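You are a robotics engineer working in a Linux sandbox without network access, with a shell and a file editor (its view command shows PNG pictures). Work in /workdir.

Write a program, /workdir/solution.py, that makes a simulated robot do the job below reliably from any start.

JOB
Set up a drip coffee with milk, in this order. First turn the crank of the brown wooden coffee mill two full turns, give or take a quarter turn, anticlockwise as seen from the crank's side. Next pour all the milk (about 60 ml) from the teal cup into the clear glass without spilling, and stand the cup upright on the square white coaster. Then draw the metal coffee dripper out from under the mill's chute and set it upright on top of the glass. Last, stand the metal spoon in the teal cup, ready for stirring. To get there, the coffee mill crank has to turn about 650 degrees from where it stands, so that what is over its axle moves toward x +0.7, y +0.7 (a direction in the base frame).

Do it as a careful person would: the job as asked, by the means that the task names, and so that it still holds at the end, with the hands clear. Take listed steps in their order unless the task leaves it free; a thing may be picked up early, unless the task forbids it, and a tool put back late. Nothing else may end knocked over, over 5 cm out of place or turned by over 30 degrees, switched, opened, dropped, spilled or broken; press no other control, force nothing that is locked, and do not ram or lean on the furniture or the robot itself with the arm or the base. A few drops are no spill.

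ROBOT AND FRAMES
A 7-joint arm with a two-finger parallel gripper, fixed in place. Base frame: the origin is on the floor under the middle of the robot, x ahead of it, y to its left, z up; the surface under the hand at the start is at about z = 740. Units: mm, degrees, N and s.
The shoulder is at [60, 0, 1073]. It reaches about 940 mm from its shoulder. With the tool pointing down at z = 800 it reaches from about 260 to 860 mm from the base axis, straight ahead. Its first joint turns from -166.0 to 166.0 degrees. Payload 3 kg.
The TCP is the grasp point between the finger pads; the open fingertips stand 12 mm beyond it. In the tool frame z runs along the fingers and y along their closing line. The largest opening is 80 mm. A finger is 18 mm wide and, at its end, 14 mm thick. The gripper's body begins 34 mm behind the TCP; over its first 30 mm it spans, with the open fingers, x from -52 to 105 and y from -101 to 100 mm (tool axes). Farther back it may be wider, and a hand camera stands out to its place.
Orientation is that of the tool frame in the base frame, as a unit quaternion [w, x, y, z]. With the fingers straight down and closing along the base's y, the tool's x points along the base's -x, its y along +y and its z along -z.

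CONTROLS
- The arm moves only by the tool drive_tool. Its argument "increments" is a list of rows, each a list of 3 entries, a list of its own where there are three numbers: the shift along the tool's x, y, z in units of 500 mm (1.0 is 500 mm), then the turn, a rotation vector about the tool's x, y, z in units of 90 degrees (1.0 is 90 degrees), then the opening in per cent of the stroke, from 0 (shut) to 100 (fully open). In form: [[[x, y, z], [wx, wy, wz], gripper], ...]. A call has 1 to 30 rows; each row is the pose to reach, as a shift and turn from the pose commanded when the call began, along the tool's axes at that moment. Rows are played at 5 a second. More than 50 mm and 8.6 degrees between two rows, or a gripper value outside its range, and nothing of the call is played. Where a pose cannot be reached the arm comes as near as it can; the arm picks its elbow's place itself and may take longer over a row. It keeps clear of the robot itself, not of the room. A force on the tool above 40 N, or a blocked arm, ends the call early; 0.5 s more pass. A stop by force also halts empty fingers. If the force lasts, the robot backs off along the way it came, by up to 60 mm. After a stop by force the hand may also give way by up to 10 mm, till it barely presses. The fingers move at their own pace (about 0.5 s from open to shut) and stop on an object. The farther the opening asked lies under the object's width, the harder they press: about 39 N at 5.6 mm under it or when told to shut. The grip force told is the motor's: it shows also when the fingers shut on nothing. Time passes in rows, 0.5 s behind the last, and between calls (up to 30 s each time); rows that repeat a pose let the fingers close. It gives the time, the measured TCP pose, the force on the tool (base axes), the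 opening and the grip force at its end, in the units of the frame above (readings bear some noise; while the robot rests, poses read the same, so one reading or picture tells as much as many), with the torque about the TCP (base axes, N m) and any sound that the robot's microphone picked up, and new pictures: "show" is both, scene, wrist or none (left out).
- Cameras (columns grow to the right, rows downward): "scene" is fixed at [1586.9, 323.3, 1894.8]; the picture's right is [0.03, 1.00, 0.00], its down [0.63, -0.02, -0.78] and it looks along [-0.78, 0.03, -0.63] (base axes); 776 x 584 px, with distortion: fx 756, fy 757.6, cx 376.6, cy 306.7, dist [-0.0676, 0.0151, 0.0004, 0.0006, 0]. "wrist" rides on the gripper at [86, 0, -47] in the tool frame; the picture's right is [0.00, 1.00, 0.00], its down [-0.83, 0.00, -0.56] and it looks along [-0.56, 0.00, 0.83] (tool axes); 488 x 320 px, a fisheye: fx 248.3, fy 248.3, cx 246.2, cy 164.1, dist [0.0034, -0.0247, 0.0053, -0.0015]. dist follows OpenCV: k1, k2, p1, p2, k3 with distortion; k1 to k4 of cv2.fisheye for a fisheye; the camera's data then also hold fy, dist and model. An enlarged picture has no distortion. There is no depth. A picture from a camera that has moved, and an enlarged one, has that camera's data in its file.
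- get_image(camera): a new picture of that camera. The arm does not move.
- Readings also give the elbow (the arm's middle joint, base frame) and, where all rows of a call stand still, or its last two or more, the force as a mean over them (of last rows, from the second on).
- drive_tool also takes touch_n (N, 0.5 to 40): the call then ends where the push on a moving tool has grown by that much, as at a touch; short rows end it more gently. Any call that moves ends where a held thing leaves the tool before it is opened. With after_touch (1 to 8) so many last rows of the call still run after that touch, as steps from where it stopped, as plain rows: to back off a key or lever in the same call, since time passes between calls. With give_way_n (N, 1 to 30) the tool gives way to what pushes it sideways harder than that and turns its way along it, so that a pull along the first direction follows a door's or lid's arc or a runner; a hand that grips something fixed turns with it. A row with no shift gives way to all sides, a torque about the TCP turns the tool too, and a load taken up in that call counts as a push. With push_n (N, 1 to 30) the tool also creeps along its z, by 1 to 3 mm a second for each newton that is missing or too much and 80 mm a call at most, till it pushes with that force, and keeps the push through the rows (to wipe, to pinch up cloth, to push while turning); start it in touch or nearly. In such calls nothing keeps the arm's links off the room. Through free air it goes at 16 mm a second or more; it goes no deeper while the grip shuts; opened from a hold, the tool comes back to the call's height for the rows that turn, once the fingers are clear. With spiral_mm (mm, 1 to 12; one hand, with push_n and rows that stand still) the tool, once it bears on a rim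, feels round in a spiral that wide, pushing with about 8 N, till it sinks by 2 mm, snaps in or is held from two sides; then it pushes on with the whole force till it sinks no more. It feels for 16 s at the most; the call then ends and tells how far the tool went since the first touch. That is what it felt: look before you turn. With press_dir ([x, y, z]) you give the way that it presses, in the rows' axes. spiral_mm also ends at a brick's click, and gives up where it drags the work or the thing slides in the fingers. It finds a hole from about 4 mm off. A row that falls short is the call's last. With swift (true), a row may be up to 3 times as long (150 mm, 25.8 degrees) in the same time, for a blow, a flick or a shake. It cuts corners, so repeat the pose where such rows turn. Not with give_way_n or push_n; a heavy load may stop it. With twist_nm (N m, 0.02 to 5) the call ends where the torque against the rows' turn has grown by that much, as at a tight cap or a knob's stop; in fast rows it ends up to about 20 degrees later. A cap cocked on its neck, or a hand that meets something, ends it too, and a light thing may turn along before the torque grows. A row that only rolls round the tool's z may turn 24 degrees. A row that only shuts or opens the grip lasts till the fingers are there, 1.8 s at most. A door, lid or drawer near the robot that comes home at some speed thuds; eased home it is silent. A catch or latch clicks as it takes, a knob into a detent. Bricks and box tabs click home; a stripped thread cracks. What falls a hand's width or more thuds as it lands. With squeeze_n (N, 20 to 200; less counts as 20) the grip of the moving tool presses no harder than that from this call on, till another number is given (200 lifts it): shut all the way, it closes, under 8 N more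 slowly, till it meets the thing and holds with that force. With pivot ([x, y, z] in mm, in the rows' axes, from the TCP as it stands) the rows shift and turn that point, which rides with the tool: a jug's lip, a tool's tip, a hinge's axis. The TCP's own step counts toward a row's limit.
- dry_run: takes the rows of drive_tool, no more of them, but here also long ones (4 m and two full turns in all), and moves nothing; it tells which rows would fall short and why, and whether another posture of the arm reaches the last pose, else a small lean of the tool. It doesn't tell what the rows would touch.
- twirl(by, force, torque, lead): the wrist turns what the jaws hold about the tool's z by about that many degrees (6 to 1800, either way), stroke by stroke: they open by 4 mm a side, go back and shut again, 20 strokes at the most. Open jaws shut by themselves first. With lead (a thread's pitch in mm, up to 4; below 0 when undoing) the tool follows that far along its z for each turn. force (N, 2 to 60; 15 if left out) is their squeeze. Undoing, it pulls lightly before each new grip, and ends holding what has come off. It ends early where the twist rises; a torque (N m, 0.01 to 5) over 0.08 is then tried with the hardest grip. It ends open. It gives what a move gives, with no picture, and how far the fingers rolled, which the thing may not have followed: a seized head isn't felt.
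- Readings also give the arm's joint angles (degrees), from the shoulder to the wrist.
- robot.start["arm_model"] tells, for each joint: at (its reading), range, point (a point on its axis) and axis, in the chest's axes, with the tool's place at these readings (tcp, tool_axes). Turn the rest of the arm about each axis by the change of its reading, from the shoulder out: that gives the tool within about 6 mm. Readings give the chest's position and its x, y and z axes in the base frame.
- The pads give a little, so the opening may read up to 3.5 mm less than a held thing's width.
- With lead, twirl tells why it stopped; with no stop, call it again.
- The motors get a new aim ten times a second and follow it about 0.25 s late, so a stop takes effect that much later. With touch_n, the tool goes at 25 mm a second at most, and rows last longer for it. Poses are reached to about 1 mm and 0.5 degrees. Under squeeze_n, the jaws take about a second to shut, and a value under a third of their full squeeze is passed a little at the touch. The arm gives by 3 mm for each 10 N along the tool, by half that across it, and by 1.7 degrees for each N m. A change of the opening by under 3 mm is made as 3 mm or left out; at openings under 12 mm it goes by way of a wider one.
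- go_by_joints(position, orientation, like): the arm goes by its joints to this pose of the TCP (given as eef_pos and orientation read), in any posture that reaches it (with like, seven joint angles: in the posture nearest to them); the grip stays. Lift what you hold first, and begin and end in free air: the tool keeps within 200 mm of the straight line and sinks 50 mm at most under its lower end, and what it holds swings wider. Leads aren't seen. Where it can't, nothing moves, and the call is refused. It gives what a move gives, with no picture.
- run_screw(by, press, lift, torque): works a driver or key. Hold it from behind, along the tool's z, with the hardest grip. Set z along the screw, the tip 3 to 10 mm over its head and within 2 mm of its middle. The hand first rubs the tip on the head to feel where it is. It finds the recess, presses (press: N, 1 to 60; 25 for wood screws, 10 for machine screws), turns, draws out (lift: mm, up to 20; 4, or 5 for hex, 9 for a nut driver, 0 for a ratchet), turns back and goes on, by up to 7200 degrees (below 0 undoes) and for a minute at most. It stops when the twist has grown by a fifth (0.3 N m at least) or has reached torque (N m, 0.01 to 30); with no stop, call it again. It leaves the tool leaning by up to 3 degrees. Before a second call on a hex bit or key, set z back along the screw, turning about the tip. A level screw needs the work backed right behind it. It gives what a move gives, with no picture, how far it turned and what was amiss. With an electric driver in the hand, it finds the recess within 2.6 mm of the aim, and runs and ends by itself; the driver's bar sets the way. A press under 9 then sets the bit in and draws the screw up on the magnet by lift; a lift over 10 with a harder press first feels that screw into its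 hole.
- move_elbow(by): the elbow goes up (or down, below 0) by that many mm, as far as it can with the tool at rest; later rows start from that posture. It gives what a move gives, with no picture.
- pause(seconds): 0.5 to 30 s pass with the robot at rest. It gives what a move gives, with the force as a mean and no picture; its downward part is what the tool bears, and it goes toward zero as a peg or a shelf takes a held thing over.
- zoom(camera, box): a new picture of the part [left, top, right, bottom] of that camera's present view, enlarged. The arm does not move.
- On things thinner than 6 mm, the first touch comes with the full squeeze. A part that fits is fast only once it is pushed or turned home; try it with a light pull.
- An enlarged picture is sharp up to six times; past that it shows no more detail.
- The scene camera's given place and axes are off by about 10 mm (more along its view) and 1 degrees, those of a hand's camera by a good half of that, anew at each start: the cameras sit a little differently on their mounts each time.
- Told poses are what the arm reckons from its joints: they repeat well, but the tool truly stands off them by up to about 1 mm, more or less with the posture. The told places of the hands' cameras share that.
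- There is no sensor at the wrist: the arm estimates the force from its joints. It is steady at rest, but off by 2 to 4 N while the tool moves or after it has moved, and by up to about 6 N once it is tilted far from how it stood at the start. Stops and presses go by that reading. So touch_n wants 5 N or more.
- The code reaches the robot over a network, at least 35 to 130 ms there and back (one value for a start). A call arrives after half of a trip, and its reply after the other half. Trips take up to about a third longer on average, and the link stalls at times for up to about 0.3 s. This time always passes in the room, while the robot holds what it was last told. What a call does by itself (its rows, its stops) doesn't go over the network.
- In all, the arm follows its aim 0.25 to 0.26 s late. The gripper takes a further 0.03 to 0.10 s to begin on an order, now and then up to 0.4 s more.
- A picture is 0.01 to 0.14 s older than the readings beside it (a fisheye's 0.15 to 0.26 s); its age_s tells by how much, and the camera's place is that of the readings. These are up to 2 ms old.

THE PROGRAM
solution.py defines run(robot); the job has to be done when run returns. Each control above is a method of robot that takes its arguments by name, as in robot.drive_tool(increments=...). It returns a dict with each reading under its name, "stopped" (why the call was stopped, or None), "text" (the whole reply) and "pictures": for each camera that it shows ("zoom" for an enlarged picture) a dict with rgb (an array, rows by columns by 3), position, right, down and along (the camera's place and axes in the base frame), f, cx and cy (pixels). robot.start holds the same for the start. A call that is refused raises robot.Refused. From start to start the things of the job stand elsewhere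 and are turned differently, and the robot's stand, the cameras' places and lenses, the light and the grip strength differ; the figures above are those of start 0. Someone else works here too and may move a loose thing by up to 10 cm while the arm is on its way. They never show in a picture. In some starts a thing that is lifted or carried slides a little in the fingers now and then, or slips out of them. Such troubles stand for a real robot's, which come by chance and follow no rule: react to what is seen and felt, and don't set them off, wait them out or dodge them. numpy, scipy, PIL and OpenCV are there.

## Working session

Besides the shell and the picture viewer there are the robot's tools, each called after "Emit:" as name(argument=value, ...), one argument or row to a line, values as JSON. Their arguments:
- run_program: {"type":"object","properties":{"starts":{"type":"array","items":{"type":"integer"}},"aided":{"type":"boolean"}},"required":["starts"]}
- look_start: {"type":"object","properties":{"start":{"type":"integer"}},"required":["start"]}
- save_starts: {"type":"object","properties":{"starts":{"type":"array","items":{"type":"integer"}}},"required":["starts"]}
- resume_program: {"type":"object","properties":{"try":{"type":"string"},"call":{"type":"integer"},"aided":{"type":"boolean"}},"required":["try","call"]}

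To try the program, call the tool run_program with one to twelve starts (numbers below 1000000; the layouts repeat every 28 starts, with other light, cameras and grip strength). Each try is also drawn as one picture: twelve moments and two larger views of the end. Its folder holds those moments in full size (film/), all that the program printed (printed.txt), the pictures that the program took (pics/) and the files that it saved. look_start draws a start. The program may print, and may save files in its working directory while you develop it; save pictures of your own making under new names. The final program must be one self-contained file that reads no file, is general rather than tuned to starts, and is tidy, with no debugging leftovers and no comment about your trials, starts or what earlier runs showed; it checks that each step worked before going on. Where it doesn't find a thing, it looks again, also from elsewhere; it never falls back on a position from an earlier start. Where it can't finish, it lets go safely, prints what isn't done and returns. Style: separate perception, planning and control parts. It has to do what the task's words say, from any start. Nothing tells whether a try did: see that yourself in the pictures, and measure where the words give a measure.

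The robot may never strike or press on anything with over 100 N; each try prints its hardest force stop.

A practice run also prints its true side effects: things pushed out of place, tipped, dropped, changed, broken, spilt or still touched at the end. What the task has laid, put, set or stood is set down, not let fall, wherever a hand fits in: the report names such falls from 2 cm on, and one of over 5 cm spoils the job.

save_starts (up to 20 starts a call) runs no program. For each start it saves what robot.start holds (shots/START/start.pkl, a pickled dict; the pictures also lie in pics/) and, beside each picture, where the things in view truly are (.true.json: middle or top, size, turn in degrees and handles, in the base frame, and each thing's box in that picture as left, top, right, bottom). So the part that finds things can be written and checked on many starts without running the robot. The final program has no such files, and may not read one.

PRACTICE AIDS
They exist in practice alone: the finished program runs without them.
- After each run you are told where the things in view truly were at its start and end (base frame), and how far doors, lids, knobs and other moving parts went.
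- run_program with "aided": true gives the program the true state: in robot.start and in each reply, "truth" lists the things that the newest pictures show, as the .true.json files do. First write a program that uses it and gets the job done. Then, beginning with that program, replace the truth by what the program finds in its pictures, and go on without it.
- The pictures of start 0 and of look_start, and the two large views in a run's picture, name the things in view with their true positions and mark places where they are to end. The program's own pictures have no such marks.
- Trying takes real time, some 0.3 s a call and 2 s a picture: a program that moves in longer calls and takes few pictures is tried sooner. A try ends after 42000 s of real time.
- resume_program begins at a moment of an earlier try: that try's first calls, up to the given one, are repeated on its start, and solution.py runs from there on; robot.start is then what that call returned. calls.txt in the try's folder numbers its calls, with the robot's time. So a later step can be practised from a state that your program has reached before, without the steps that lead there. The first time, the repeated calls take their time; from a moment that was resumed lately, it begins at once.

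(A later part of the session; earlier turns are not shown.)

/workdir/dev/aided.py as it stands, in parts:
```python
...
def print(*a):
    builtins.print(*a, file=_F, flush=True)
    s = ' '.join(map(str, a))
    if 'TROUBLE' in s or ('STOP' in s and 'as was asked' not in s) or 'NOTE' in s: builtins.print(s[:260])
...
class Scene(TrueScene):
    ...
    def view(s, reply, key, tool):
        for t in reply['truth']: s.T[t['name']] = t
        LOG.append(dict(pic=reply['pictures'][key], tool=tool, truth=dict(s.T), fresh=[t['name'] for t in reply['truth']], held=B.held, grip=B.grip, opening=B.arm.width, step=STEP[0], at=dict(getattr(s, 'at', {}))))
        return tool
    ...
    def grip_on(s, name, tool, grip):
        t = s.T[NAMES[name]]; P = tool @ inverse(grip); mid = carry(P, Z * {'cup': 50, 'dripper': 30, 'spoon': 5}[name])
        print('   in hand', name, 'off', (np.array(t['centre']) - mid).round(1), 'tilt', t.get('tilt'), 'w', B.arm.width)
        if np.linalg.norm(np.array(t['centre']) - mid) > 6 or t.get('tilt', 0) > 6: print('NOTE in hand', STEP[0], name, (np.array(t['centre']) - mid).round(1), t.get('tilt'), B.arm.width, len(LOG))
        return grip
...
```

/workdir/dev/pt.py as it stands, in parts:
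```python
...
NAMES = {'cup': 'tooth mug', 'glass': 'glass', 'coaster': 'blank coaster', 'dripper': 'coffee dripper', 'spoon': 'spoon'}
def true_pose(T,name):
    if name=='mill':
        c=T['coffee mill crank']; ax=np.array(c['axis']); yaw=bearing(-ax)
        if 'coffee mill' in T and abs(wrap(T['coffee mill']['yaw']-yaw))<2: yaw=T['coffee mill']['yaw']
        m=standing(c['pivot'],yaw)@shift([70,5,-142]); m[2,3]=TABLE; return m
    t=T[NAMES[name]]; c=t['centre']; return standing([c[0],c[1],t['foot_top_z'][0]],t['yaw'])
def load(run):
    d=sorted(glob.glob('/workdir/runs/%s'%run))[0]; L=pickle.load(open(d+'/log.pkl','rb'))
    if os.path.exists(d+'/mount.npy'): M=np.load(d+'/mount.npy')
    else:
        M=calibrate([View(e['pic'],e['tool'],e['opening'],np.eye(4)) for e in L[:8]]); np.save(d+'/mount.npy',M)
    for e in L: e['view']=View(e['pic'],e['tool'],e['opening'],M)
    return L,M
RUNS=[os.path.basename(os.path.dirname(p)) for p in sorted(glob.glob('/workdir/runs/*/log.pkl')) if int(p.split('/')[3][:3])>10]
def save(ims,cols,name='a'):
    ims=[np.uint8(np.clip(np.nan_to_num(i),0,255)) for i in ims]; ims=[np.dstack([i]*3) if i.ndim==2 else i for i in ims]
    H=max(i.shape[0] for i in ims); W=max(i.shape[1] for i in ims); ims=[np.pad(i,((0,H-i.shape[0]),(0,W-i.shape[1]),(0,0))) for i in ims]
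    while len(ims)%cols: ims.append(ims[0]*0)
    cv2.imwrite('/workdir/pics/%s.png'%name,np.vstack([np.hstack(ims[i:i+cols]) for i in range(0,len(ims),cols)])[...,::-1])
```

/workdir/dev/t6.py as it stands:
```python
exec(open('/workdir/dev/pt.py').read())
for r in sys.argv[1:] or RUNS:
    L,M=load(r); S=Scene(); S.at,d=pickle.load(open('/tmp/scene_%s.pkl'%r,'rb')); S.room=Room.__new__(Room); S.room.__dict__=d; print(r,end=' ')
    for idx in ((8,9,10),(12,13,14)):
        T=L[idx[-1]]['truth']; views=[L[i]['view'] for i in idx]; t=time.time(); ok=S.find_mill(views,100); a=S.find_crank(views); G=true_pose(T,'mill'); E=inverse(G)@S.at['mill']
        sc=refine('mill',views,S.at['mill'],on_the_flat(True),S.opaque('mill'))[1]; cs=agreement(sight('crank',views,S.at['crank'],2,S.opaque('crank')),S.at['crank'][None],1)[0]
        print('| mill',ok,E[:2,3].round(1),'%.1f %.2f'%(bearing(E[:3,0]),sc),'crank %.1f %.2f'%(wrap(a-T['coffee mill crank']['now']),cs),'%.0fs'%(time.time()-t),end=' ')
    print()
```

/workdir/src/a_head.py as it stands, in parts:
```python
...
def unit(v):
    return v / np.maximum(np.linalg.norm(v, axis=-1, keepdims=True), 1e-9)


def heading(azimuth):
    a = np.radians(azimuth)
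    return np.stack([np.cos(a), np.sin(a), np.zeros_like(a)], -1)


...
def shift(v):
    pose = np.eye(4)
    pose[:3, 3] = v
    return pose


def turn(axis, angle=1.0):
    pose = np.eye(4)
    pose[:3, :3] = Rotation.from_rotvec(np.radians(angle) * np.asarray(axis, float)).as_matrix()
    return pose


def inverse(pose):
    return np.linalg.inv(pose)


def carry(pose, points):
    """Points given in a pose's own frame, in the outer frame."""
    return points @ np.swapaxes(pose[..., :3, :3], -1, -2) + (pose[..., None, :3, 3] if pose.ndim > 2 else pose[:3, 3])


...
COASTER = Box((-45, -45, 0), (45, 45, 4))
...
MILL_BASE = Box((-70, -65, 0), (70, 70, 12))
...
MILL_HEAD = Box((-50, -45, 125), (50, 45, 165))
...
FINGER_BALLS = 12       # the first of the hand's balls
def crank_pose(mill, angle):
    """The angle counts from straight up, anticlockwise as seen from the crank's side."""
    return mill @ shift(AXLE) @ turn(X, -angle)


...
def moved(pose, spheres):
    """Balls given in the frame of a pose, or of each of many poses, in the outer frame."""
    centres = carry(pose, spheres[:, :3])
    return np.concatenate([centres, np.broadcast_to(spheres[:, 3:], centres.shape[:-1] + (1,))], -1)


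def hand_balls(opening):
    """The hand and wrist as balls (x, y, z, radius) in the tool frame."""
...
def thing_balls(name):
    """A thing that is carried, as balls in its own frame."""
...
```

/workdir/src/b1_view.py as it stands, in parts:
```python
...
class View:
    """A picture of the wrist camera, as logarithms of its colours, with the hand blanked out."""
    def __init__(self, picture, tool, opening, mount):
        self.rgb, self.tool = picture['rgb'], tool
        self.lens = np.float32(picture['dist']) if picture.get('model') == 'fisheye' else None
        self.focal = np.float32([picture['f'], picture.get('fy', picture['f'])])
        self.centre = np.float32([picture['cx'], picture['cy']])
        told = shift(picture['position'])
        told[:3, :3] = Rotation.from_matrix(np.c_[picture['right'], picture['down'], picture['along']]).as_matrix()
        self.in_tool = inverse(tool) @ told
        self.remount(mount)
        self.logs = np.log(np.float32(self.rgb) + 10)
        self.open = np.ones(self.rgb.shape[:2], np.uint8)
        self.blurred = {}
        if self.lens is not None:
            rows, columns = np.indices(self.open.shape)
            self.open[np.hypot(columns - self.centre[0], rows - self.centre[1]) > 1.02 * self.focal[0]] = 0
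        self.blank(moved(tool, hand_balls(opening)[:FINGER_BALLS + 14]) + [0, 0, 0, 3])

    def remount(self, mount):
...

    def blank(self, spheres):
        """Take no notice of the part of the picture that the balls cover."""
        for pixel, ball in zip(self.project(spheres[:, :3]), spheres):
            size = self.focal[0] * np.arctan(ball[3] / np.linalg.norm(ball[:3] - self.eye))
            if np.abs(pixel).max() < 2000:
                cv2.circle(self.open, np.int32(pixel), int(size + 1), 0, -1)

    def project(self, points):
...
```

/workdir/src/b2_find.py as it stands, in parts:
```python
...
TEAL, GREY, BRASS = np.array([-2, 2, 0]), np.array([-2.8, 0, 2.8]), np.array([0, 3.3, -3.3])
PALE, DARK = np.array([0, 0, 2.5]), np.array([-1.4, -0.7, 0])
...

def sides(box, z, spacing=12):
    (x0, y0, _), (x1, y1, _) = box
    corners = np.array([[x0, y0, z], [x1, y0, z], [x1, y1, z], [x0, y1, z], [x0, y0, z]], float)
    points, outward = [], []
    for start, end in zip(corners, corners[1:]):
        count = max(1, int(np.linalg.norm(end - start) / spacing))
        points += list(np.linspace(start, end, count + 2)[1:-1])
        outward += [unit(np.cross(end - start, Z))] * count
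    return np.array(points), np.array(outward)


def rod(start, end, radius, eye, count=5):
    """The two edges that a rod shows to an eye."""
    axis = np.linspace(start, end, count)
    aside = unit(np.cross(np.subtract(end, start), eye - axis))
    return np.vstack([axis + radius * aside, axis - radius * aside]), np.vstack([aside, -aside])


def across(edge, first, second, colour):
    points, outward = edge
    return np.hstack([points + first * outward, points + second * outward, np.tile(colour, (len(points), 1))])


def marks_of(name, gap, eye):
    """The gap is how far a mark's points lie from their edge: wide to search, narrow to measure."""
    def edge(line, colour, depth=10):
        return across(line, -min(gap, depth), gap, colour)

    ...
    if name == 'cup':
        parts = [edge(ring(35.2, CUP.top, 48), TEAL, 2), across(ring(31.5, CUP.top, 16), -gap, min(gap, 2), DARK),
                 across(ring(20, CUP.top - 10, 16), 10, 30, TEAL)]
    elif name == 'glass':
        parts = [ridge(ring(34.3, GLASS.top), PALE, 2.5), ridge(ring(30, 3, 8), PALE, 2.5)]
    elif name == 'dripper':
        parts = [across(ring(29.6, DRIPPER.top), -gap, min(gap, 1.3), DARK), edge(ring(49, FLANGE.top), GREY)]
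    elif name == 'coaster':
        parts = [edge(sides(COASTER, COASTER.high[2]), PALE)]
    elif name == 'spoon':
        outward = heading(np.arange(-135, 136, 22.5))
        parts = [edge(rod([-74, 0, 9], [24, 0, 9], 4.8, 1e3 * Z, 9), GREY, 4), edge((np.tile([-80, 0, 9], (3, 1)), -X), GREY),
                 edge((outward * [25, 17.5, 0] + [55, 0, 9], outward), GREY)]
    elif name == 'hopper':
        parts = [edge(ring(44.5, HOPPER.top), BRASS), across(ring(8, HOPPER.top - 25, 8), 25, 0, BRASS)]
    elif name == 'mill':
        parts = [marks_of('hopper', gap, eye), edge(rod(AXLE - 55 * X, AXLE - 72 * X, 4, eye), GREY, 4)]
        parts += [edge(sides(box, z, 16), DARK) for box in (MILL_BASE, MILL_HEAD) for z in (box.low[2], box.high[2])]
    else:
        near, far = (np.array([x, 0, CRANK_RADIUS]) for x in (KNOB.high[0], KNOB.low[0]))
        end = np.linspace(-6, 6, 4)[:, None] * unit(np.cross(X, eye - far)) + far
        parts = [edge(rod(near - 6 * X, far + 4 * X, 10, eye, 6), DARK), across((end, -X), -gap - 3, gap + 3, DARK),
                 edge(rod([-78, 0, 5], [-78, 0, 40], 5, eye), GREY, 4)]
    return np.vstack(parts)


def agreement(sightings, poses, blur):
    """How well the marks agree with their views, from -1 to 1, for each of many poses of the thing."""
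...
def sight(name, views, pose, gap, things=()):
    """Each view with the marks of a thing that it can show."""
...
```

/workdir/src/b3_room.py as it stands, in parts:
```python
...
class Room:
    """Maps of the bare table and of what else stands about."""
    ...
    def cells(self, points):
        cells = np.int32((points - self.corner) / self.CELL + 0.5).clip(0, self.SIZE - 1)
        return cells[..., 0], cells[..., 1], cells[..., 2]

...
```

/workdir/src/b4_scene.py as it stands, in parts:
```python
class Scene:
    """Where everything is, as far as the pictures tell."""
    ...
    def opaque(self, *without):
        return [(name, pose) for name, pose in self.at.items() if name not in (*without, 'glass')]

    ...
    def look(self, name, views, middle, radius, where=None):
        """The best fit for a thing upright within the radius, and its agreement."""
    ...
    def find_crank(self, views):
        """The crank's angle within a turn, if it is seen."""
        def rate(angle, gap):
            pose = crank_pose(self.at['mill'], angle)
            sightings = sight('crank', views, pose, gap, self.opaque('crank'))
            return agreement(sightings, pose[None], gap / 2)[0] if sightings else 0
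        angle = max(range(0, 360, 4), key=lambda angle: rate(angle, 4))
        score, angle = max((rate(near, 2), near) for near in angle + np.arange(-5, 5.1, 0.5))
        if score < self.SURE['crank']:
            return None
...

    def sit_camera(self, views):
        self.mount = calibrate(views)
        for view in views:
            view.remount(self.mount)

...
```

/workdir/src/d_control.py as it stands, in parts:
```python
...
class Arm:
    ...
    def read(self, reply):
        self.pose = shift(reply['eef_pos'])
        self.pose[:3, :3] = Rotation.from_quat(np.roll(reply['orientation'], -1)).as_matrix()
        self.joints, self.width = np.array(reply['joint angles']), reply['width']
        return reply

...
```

View /workdir/pics/a.png

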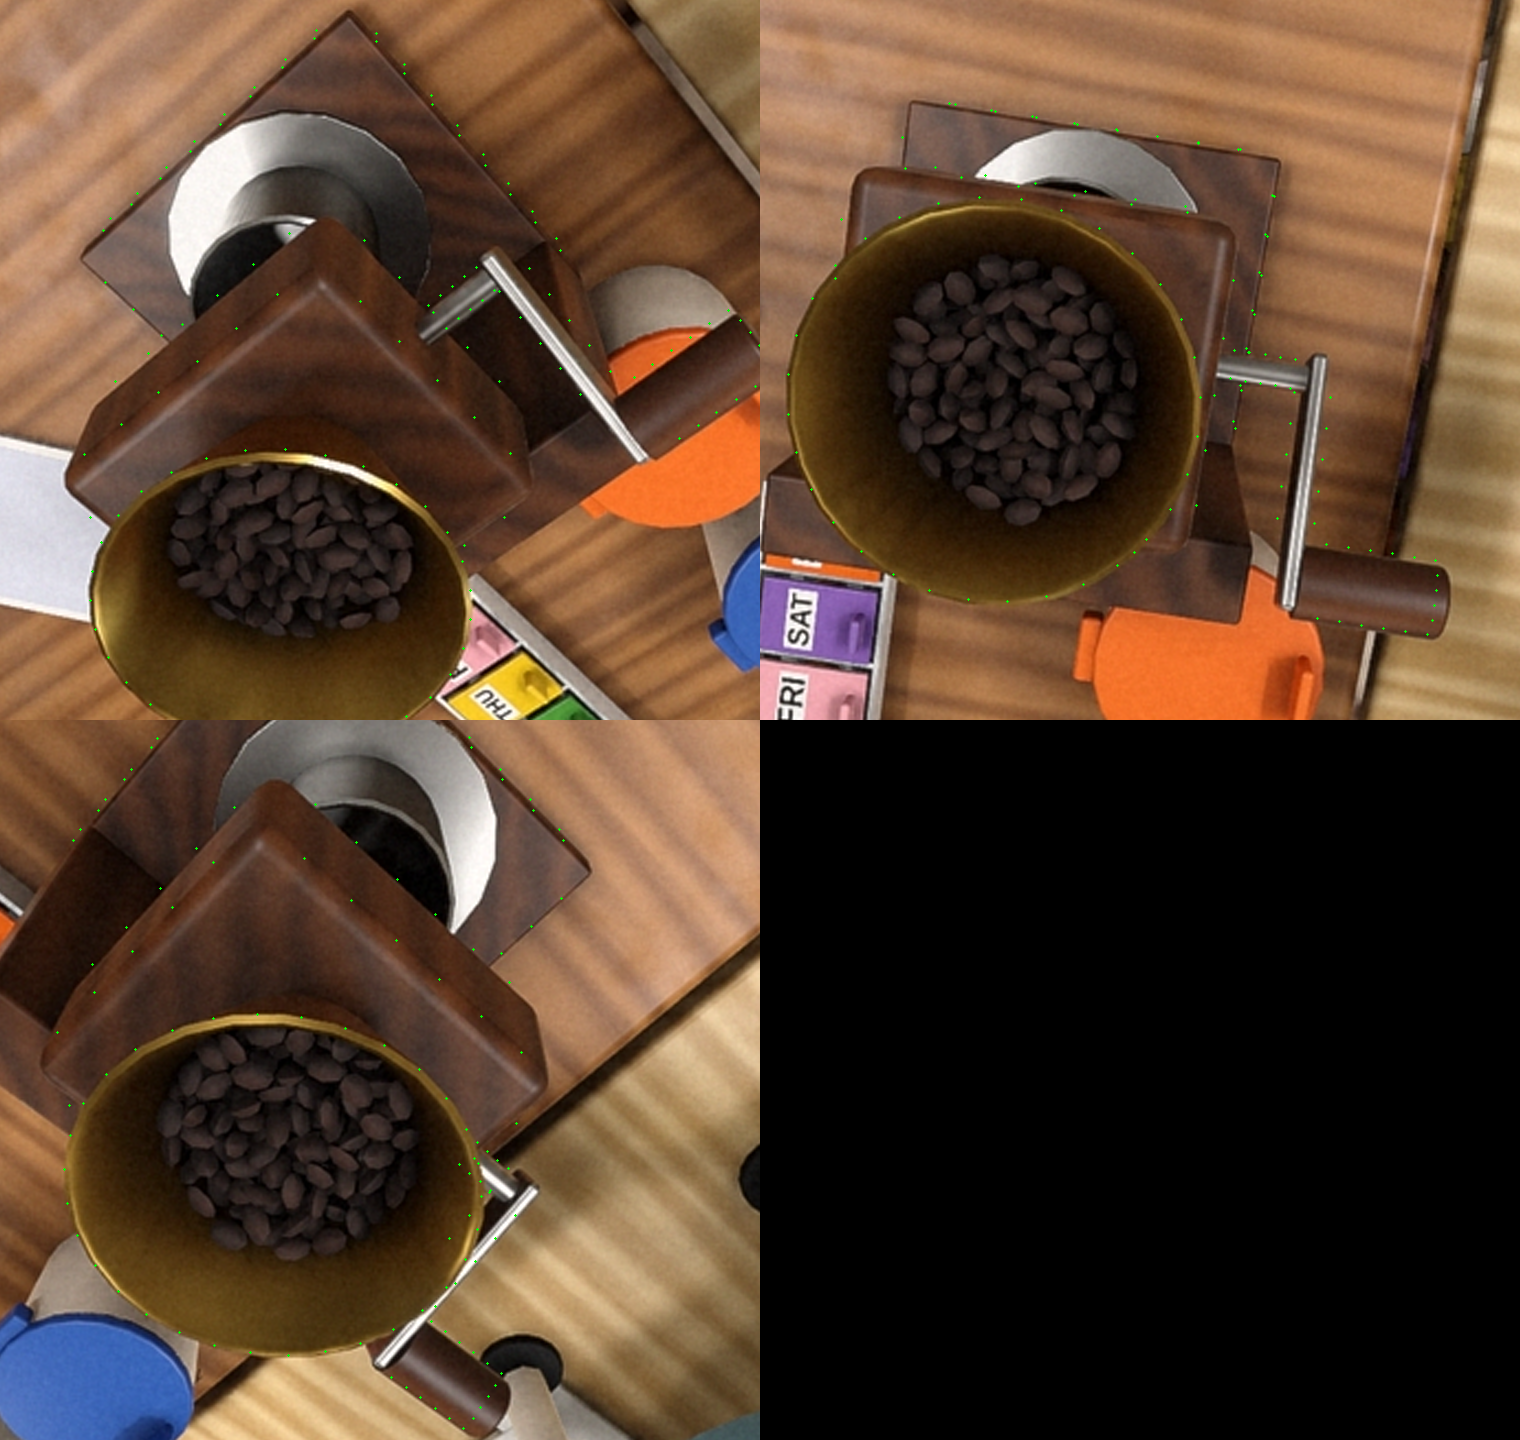

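```bash
cd /workdir && python - <<'E'
p=open('/workdir/src/b2_find.py').read()
i=p.index('def sides('); j=p.index('def rod(')
p=p[:i]+'''def outline(box, eye, rounding=0, spacing=12):
    """The level edges that bound a box as an eye above sees it."""
    (x0, y0, low), (x1, y1, high) = np.add(box.low, rounding), np.subtract(box.high, rounding)
    corners = np.array([[x0, y0, 0], [x1, y0, 0], [x1, y1, 0], [x0, y1, 0], [x0, y0, 0]], float)
    points, outward = [], []
    for start, end in zip(corners, corners[1:]):
        line = np.linspace(start, end, int(np.linalg.norm(end - start) / spacing) + 2)[1:-1]
        line += Z * (low if np.cross(end - start, Z) @ (eye - start) > 0 else high)
        outward.append(unit(np.cross(end - start, eye - line)))
        points.append(line + rounding * outward[-1])
    return np.vstack(points), np.vstack(outward)


'''+p[j:]
p=p.replace("edge(sides(COASTER, COASTER.high[2]), PALE)","edge(outline(COASTER, eye), PALE)")
p=p.replace("""        parts += [edge(sides(box, z, 16), DARK) for box in (MILL_BASE, MILL_HEAD) for z in (box.low[2], box.high[2])]
""","""        parts += [edge(outline(box, eye, rounding, 8), DARK) for box, rounding in ((MILL_BASE, 1), (MILL_HEAD, 5))]
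""")
p=p.replace("""        parts = [edge(rod(near - 6 * X, far + 4 * X, 10, eye, 6), DARK), across((end, -X), -gap - 3, gap + 3, DARK),
                 edge(rod([-78, 0, 5], [-78, 0, 40], 5, eye), GREY, 4)]
""","""        parts = [edge(rod(near - 6 * X, far + 4 * X, 9.5, eye, 6), DARK), across((end, -X), -gap - 3, gap + 3, DARK)]
        if name == 'crank':
            parts.append(edge(rod([-78, 0, 5], [-78, 0, 40], 5, eye), GREY, 4))
""")
open('/workdir/src/b2_find.py','w').write(p)
p=open('/workdir/src/b4_scene.py').read()
p=p.replace("""        def rate(angle, gap):
            pose = crank_pose(self.at['mill'], angle)
            sightings = sight('crank', views, pose, gap, self.opaque('crank'))
            return agreement(sightings, pose[None], gap / 2)[0] if sightings else 0
        angle = max(range(0, 360, 4), key=lambda angle: rate(angle, 4))
        score, angle = max((rate(near, 2), near) for near in angle + np.arange(-5, 5.1, 0.5))
""","""        def rate(part, angle, gap):
            pose = crank_pose(self.at['mill'], angle)
            sightings = sight(part, views, pose, gap, self.opaque('crank'))
            return agreement(sightings, pose[None], gap / 2)[0] if sightings else 0
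        angle = max(range(0, 360, 4), key=lambda angle: rate('crank', angle, 4))
        score, angle = max((rate('knob', near, 1.5), near) for near in angle + np.arange(-14, 14.1, 0.5))
""")
open('/workdir/src/b4_scene.py','w').write(p)
E
sed -i "s/sight('crank',views/sight('knob',views/" dev/t6.py; python dev/t6.py
```

```text
011_start6 | mill True [ 0.2 -1.2] -0.7 0.41 crank -5.0 0.56 1s | mill True [-0.1 -1.2] -1.0 0.42 crank -0.6 0.60 1s 
012_start0 | mill True [ 0.3 -1.3] -1.0 0.40 crank -6.5 0.56 1s | mill True [ 0.  -0.8] -0.7 0.39 crank -0.4 0.65 1s 
012_start1 | mill True [-1.2 -0.7] -0.5 0.40 crank -6.5 0.60 1s | mill True [-1.2 -0.6] -0.5 0.38 crank 0.7 0.56 1s 
012_start4 | mill True [-0.1 -1.2] -0.2 0.42 crank -2.5 0.64 1s | mill True [-0.7 -0.6] -0.2 0.39 crank 0.1 0.64 1s 
013_start10 | mill True [-1.1 -0.6] -0.5 0.39 crank -4.5 0.58 1s | mill True [-1.4 -1.2] -0.7 0.38 crank -0.2 0.59 1s 
013_start2 | mill True [ 1.1 -0.9] -1.0 0.38 crank -8.0 0.62 1s | mill True [ 0.4 -0.1] -0.7 0.37 crank 0.1 0.60 1s 
013_start3 | mill True [1.1 0.1] -0.5 0.41 crank -6.0 0.62 1s | mill True [0.9 0.7] -0.2 0.38 crank 2.1 0.53 1s 
013_start32 | mill True [0.3 0. ] -0.5 0.43 crank -5.5 0.63 1s | mill True [0.1 1.4] -0.2 0.42 crank 0.7 0.60 1s 
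013_start5 | mill True [-2.1 -0.4] -1.0 0.34 crank -8.5 0.60 1s | mill True [-2.8 -0.2] -0.5 0.35 crank 0.5 0.55 1s 
013_start7 | mill True [-1.6 -1.5] -1.0 0.44 crank -8.0 0.59 1s | mill True [-1.4 -1.1] -1.0 0.41 crank -0.1 0.65 1s 
```

```bash
cd /workdir && python - <<'E'
p=open('/workdir/src/b1_view.py').read()
p=p.replace('''    def blank(self, spheres):
        """Take no notice of the part of the picture that the balls cover."""
        for pixel, ball in zip(self.project(spheres[:, :3]), spheres):
            size = self.focal[0] * np.arctan(ball[3] / np.linalg.norm(ball[:3] - self.eye))
            if np.abs(pixel).max() < 2000:
                cv2.circle(self.open, np.int32(pixel), int(size + 1), 0, -1)
''','''    def blank(self, spheres):
        """Take no notice of the part of the picture that the balls span."""
        shells = spheres[:, None, :3] + spheres[:, None, 3:] * heading(np.arange(0, 360, 30)) @ self.pose[:3, :3].T
        pixels = self.project(shells).reshape(-1, 2).clip(-2000, 2000)
        cv2.fillConvexPoly(self.open, cv2.convexHull(np.int32(pixels)), 0)
''')
p=p.replace('''        self.blank(moved(tool, hand_balls(opening)[:FINGER_BALLS + 14]) + [0, 0, 0, 3])
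''','''        for ball in moved(tool, hand_balls(opening)[:FINGER_BALLS]):
            self.blank(ball[None] + [0, 0, 0, 1.5])
''')
open('/workdir/src/b1_view.py','w').write(p)
p=open('/workdir/src/b4_scene.py').read()
p=p.replace('''    def sit_camera(self, views):''','''    def grip_on(self, name, view, grip):
        """How a thing sits in the fingers now: it can slide between the pads, and the spoon can swing."""
        def as_seen_by_thing(moves):
            return [grip @ move @ inverse(grip) for move in moves]

        def nudges(size):
            return as_seen_by_thing([shift(size * X), shift(size * Z)] + [turn(Y, size / 2)] * (name == 'spoon'))
        slides = [shift([x, 0, z]) @ turn(Y, swing) for x, z in product(range(-15, 16, 3), repeat=2)
                  for swing in (range(-40, 41, 2) if name == 'spoon' else [0])]
        pose, score = search(name, [view], view.tool @ inverse(grip) @ np.array(as_seen_by_thing(slides)), nudges, [], 2)
        return inverse(pose) @ view.tool if score > self.SURE[name] else grip

    def sit_camera(self, views):''')
open('/workdir/src/b4_scene.py','w').write(p)
E
cat > dev/t8.py <<'E'
exec(open('/workdir/dev/pt.py').read())
rng=np.random.default_rng(0); R={}
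_search=search
def search(*a,**k):
    global LAST; LAST=_search(*a,**k); return LAST
for r in sys.argv[1:] or RUNS:
    L,M=load(r); S=Scene(); S.at,d=pickle.load(open('/tmp/scene_%s.pkl'%r,'rb')); S.room=Room.__new__(Room); S.room.__dict__=d
    jobs=[('glass',[15,16]),('cup',[17,18]),('cup',[19]),('glass',[20]),('H',[21]),('H',[23]),('coaster',[24]),('H',[25]),('cup',[26,27]),('dripper',[28]),('dripper',[29]),('glass',[30]),('H',[31]),('dripper',[32,33]),('spoon',[34,35]),('spoon',[36])]
    if L[-3]['held']=='spoon': n=len(L); jobs+=[('cup',[n-4]),('H',[n-3]),('cup',[n-2,n-1])]
    for k,(name,idx) in enumerate(jobs):
        if max(idx)>=len(L) or (name=='H' and not L[idx[0]]['held']) or (k==11 and not L[30]['held']) or (k>13 and L[idx[0]]['step']!='stand_spoon') or (r=='013_start10' and k>13): continue
        e=L[idx[-1]]; S.at={n:p for n,p in e['at'].items() if n!=e['held']}; views=[View(L[i]['pic'],L[i]['tool'],L[i]['opening'],M) for i in idx]; t=time.time()
        if name=='H':
            g=S.grip_on(e['held'],views[0],e['grip']); hz=Z*{'cup':50,'dripper':30,'spoon':5}[e['held']]; c=np.array(e['truth'][NAMES[e['held']]]['centre'])
            R.setdefault((k,'H'+e['held']),[]).append('%.1f/%.1f:%.2f'%(np.linalg.norm(carry(e['tool']@inverse(g),hz)-c),np.linalg.norm(carry(e['tool']@inverse(e['grip']),hz)-c),LAST[1])); continue
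        if e['held']: views[0].blank(moved(e['tool']@inverse(e['grip']),thing_balls(e['held']))+[0,0,0,3])
        if k==18: del S.at['spoon']
        G=true_pose(e['truth'],name); mid=G[:3,3]+np.r_[rng.normal(size=2)*30,0]
        P,s=S.look(name,views,mid,120,S.room.near_table); t=time.time()-t
        far=S.room.near_table.copy(); cx,cy,_=S.room.cells(G[:3,3]); ii,jj=np.indices(far.shape); far&=np.hypot(ii-cx,jj-cy)*6>25
        Q,s2=S.look(name,views,mid,120,far)
        R.setdefault((k,name,len(idx)),[]).append('%.1f:%.2f(%.2f)'%(np.linalg.norm((P-G)[:3,3]),s,s2 if np.linalg.norm((Q-P)[:3,3])>8 else 0))
for k in sorted(R): print(k,' '.join(R[k]))
E
time python dev/t8.py
```

```text
(0, 'glass', 2) 0.3:0.92(0.08) 0.2:0.88(0.08) 0.9:0.91(0.13) 0.8:0.93(0.10) 0.9:0.92(0.11) 0.8:0.89(0.10) 1.0:0.74(0.09) 0.8:0.91(0.11) 3.7:0.78(0.11) 1.7:0.89(0.11)
(1, 'cup', 2) 1.2:0.69(0.14) 0.2:0.72(0.00) 0.4:0.71(0.00) 1.1:0.70(0.16) 1.3:0.72(0.00) 1.4:0.69(0.20) 1.6:0.69(0.45) 1.5:0.70(0.16) 3.7:0.70(0.21) 2.4:0.71(0.18)
(2, 'cup', 1) 1.0:0.65(0.15) 2.0:0.68(0.12) 0.6:0.70(0.23) 0.4:0.72(0.19) 0.6:0.73(0.18) 1.8:0.69(0.25) 1.6:0.67(0.34) 0.9:0.74(0.32) 2.5:0.64(0.17) 1.3:0.74(0.17)
(3, 'glass', 1) 1.1:0.82(0.11) 1.1:0.62(0.22) 0.3:0.83(0.36) 2.3:0.84(0.17) 0.7:0.82(0.18) 1.0:0.77(0.13) 1.1:0.65(0.13) 1.8:0.86(0.19) 2.5:0.79(0.13) 1.2:0.86(0.21)
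(4, 'Hcup') 1.2/0.5:0.67 12.9/2.8:0.51 1.3/1.3:0.69 3.9/1.9:0.79 4.5/0.5:0.65 7.6/0.9:0.46 2.9/1.5:0.65 1.8/0.5:0.80 9.7/0.5:0.51 1.1/0.4:0.67
(5, 'Hcup') 1.0/1.1:0.72 7.3/4.8:0.61 2.6/1.4:0.75 4.0/3.1:0.76 3.5/2.1:0.77 7.5/0.7:0.63 1.7/1.7:0.76 2.7/0.8:0.77 4.2/3.5:0.56 0.5/0.5:0.77
(6, 'coaster', 1) 1.1:0.89(0.45) 1.3:0.88(0.37) 0.4:0.88(0.39) 0.5:0.87(0.50) 0.5:0.87(0.45) 0.8:0.87(0.44) 1.9:0.89(0.40) 1.0:0.87(0.50) 1.9:0.88(0.49) 0.7:0.87(0.43)
(7, 'Hcup') 1.2/0.8:0.73 7.2/4.4:0.56 1.4/0.9:0.81 4.9/4.1:0.88 0.8/2.5:0.81 7.3/0.6:0.74 1.8/2.0:0.81 2.5/2.0:0.87 4.3/3.9:0.69 1.0/0.6:0.79
(8, 'cup', 2) 1.0:0.87(0.00) 1.1:0.87(0.17) 0.7:0.85(0.00) 1.1:0.85(0.00) 0.8:0.85(0.00) 1.1:0.85(0.00) 1.7:0.85(0.00) 2.1:0.85(0.00) 3.5:0.85(0.00) 2.5:0.85(0.00)
(9, 'dripper', 1) 2.1:0.56(0.25) 2.9:0.59(0.23) 1.1:0.58(0.34) 1.3:0.58(0.33) 0.6:0.56(0.31) 2.8:0.56(0.24) 3.1:0.54(0.15) 1.2:0.57(0.31) 3.1:0.56(0.30) 1.8:0.57(0.24)
(10, 'dripper', 1) 0.9:0.79(0.24) 1.8:0.80(0.26) 0.8:0.69(0.23) 0.6:0.77(0.24) 1.5:0.85(0.30) 2.4:0.68(0.32) 0.7:0.70(0.25) 1.8:0.79(0.36) 0.8:0.60(0.26)
(11, 'glass', 1) 1.0:0.63(0.20) 1.6:0.47(0.12) 0.2:0.60(0.16) 0.8:0.61(0.16) 0.8:0.58(0.20) 1.2:0.57(0.19) 1.3:0.50(0.17) 1.7:0.63(0.28) 1.5:0.60(0.21)
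(12, 'Hdripper') 1.7/1.7:0.75 3.1/0.3:0.71 1.5/1.7:0.80 0.9/1.4:0.78 3.5/0.1:0.74 2.7/0.6:0.81 1.8/0.8:0.71 0.7/0.2:0.68
(13, 'dripper', 2) 0.8:0.86(0.31) 0.8:0.82(0.37) 1.1:0.83(0.20) 1.3:0.85(0.19) 0.7:0.83(0.19) 1.3:0.81(0.34) 1.7:0.87(0.22) 1.9:0.85(0.20)
(14, 'spoon', 2) 0.6:0.80(0.00) 0.9:0.79(0.00) 0.7:0.79(0.00) 1.1:0.79(0.48) 1.4:0.78(0.00) 1.4:0.70(0.00) 2.0:0.76(0.00)
(15, 'spoon', 1) 0.9:0.64(0.41) 1.3:0.68(0.47) 0.2:0.81(0.52) 0.9:0.80(0.70) 0.7:0.66(0.49) 1.6:0.61(0.51) 1.9:0.63(0.49)
(16, 'cup', 1) 2.0:0.14(0.10) 6.2:0.06(0.04) 96.3:0.32(0.00) 10.2:0.29(0.23) 150.0:0.21(0.00) 140.5:0.12(0.00)
(17, 'Hspoon') 54.8/3.4:0.47 51.5/4.1:0.52 60.0/5.9:0.39 40.8/0.4:0.41 56.7/5.2:0.58 20.1/0.4:0.41
(18, 'cup', 2) 0.4:0.83(0.29) 0.4:0.81(0.17) 1.4:0.80(0.00) 1.7:0.83(0.19) 1.3:0.84(0.00) 2.1:0.79(0.00)
real	0m21.100s
user	0m21.017s
sys	0m0.718s
```

```bash
cd /workdir && cat > dev/t9.py <<'E'
exec(open('/workdir/dev/pt.py').read())
ims=[]
for r,i in (('012_start0',21),('013_start2',21),('013_start5',21),('012_start0',-3),('013_start2',-3),('013_start3',-3),('012_start0',-2),('013_start2',-1),('013_start3',-2)):
    L,M=load(r); e=L[i]; v=e['view']; im=(v.rgb*(0.6+0.4*v.open[...,None])).astype(np.uint8)
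    if e['held']:
        P=e['tool']@inverse(e['grip']); m=marks_of(e['held'],0,1e3*Z)
        for p in v.project(carry(P,m[:,:3])): cv2.circle(im,np.int32(np.round(p)),1,(255,0,255),-1)
    else: im=im[84:404]
    ims.append(im)
save(ims,3)
E
python dev/t9.py
```

```text
(no output)
```

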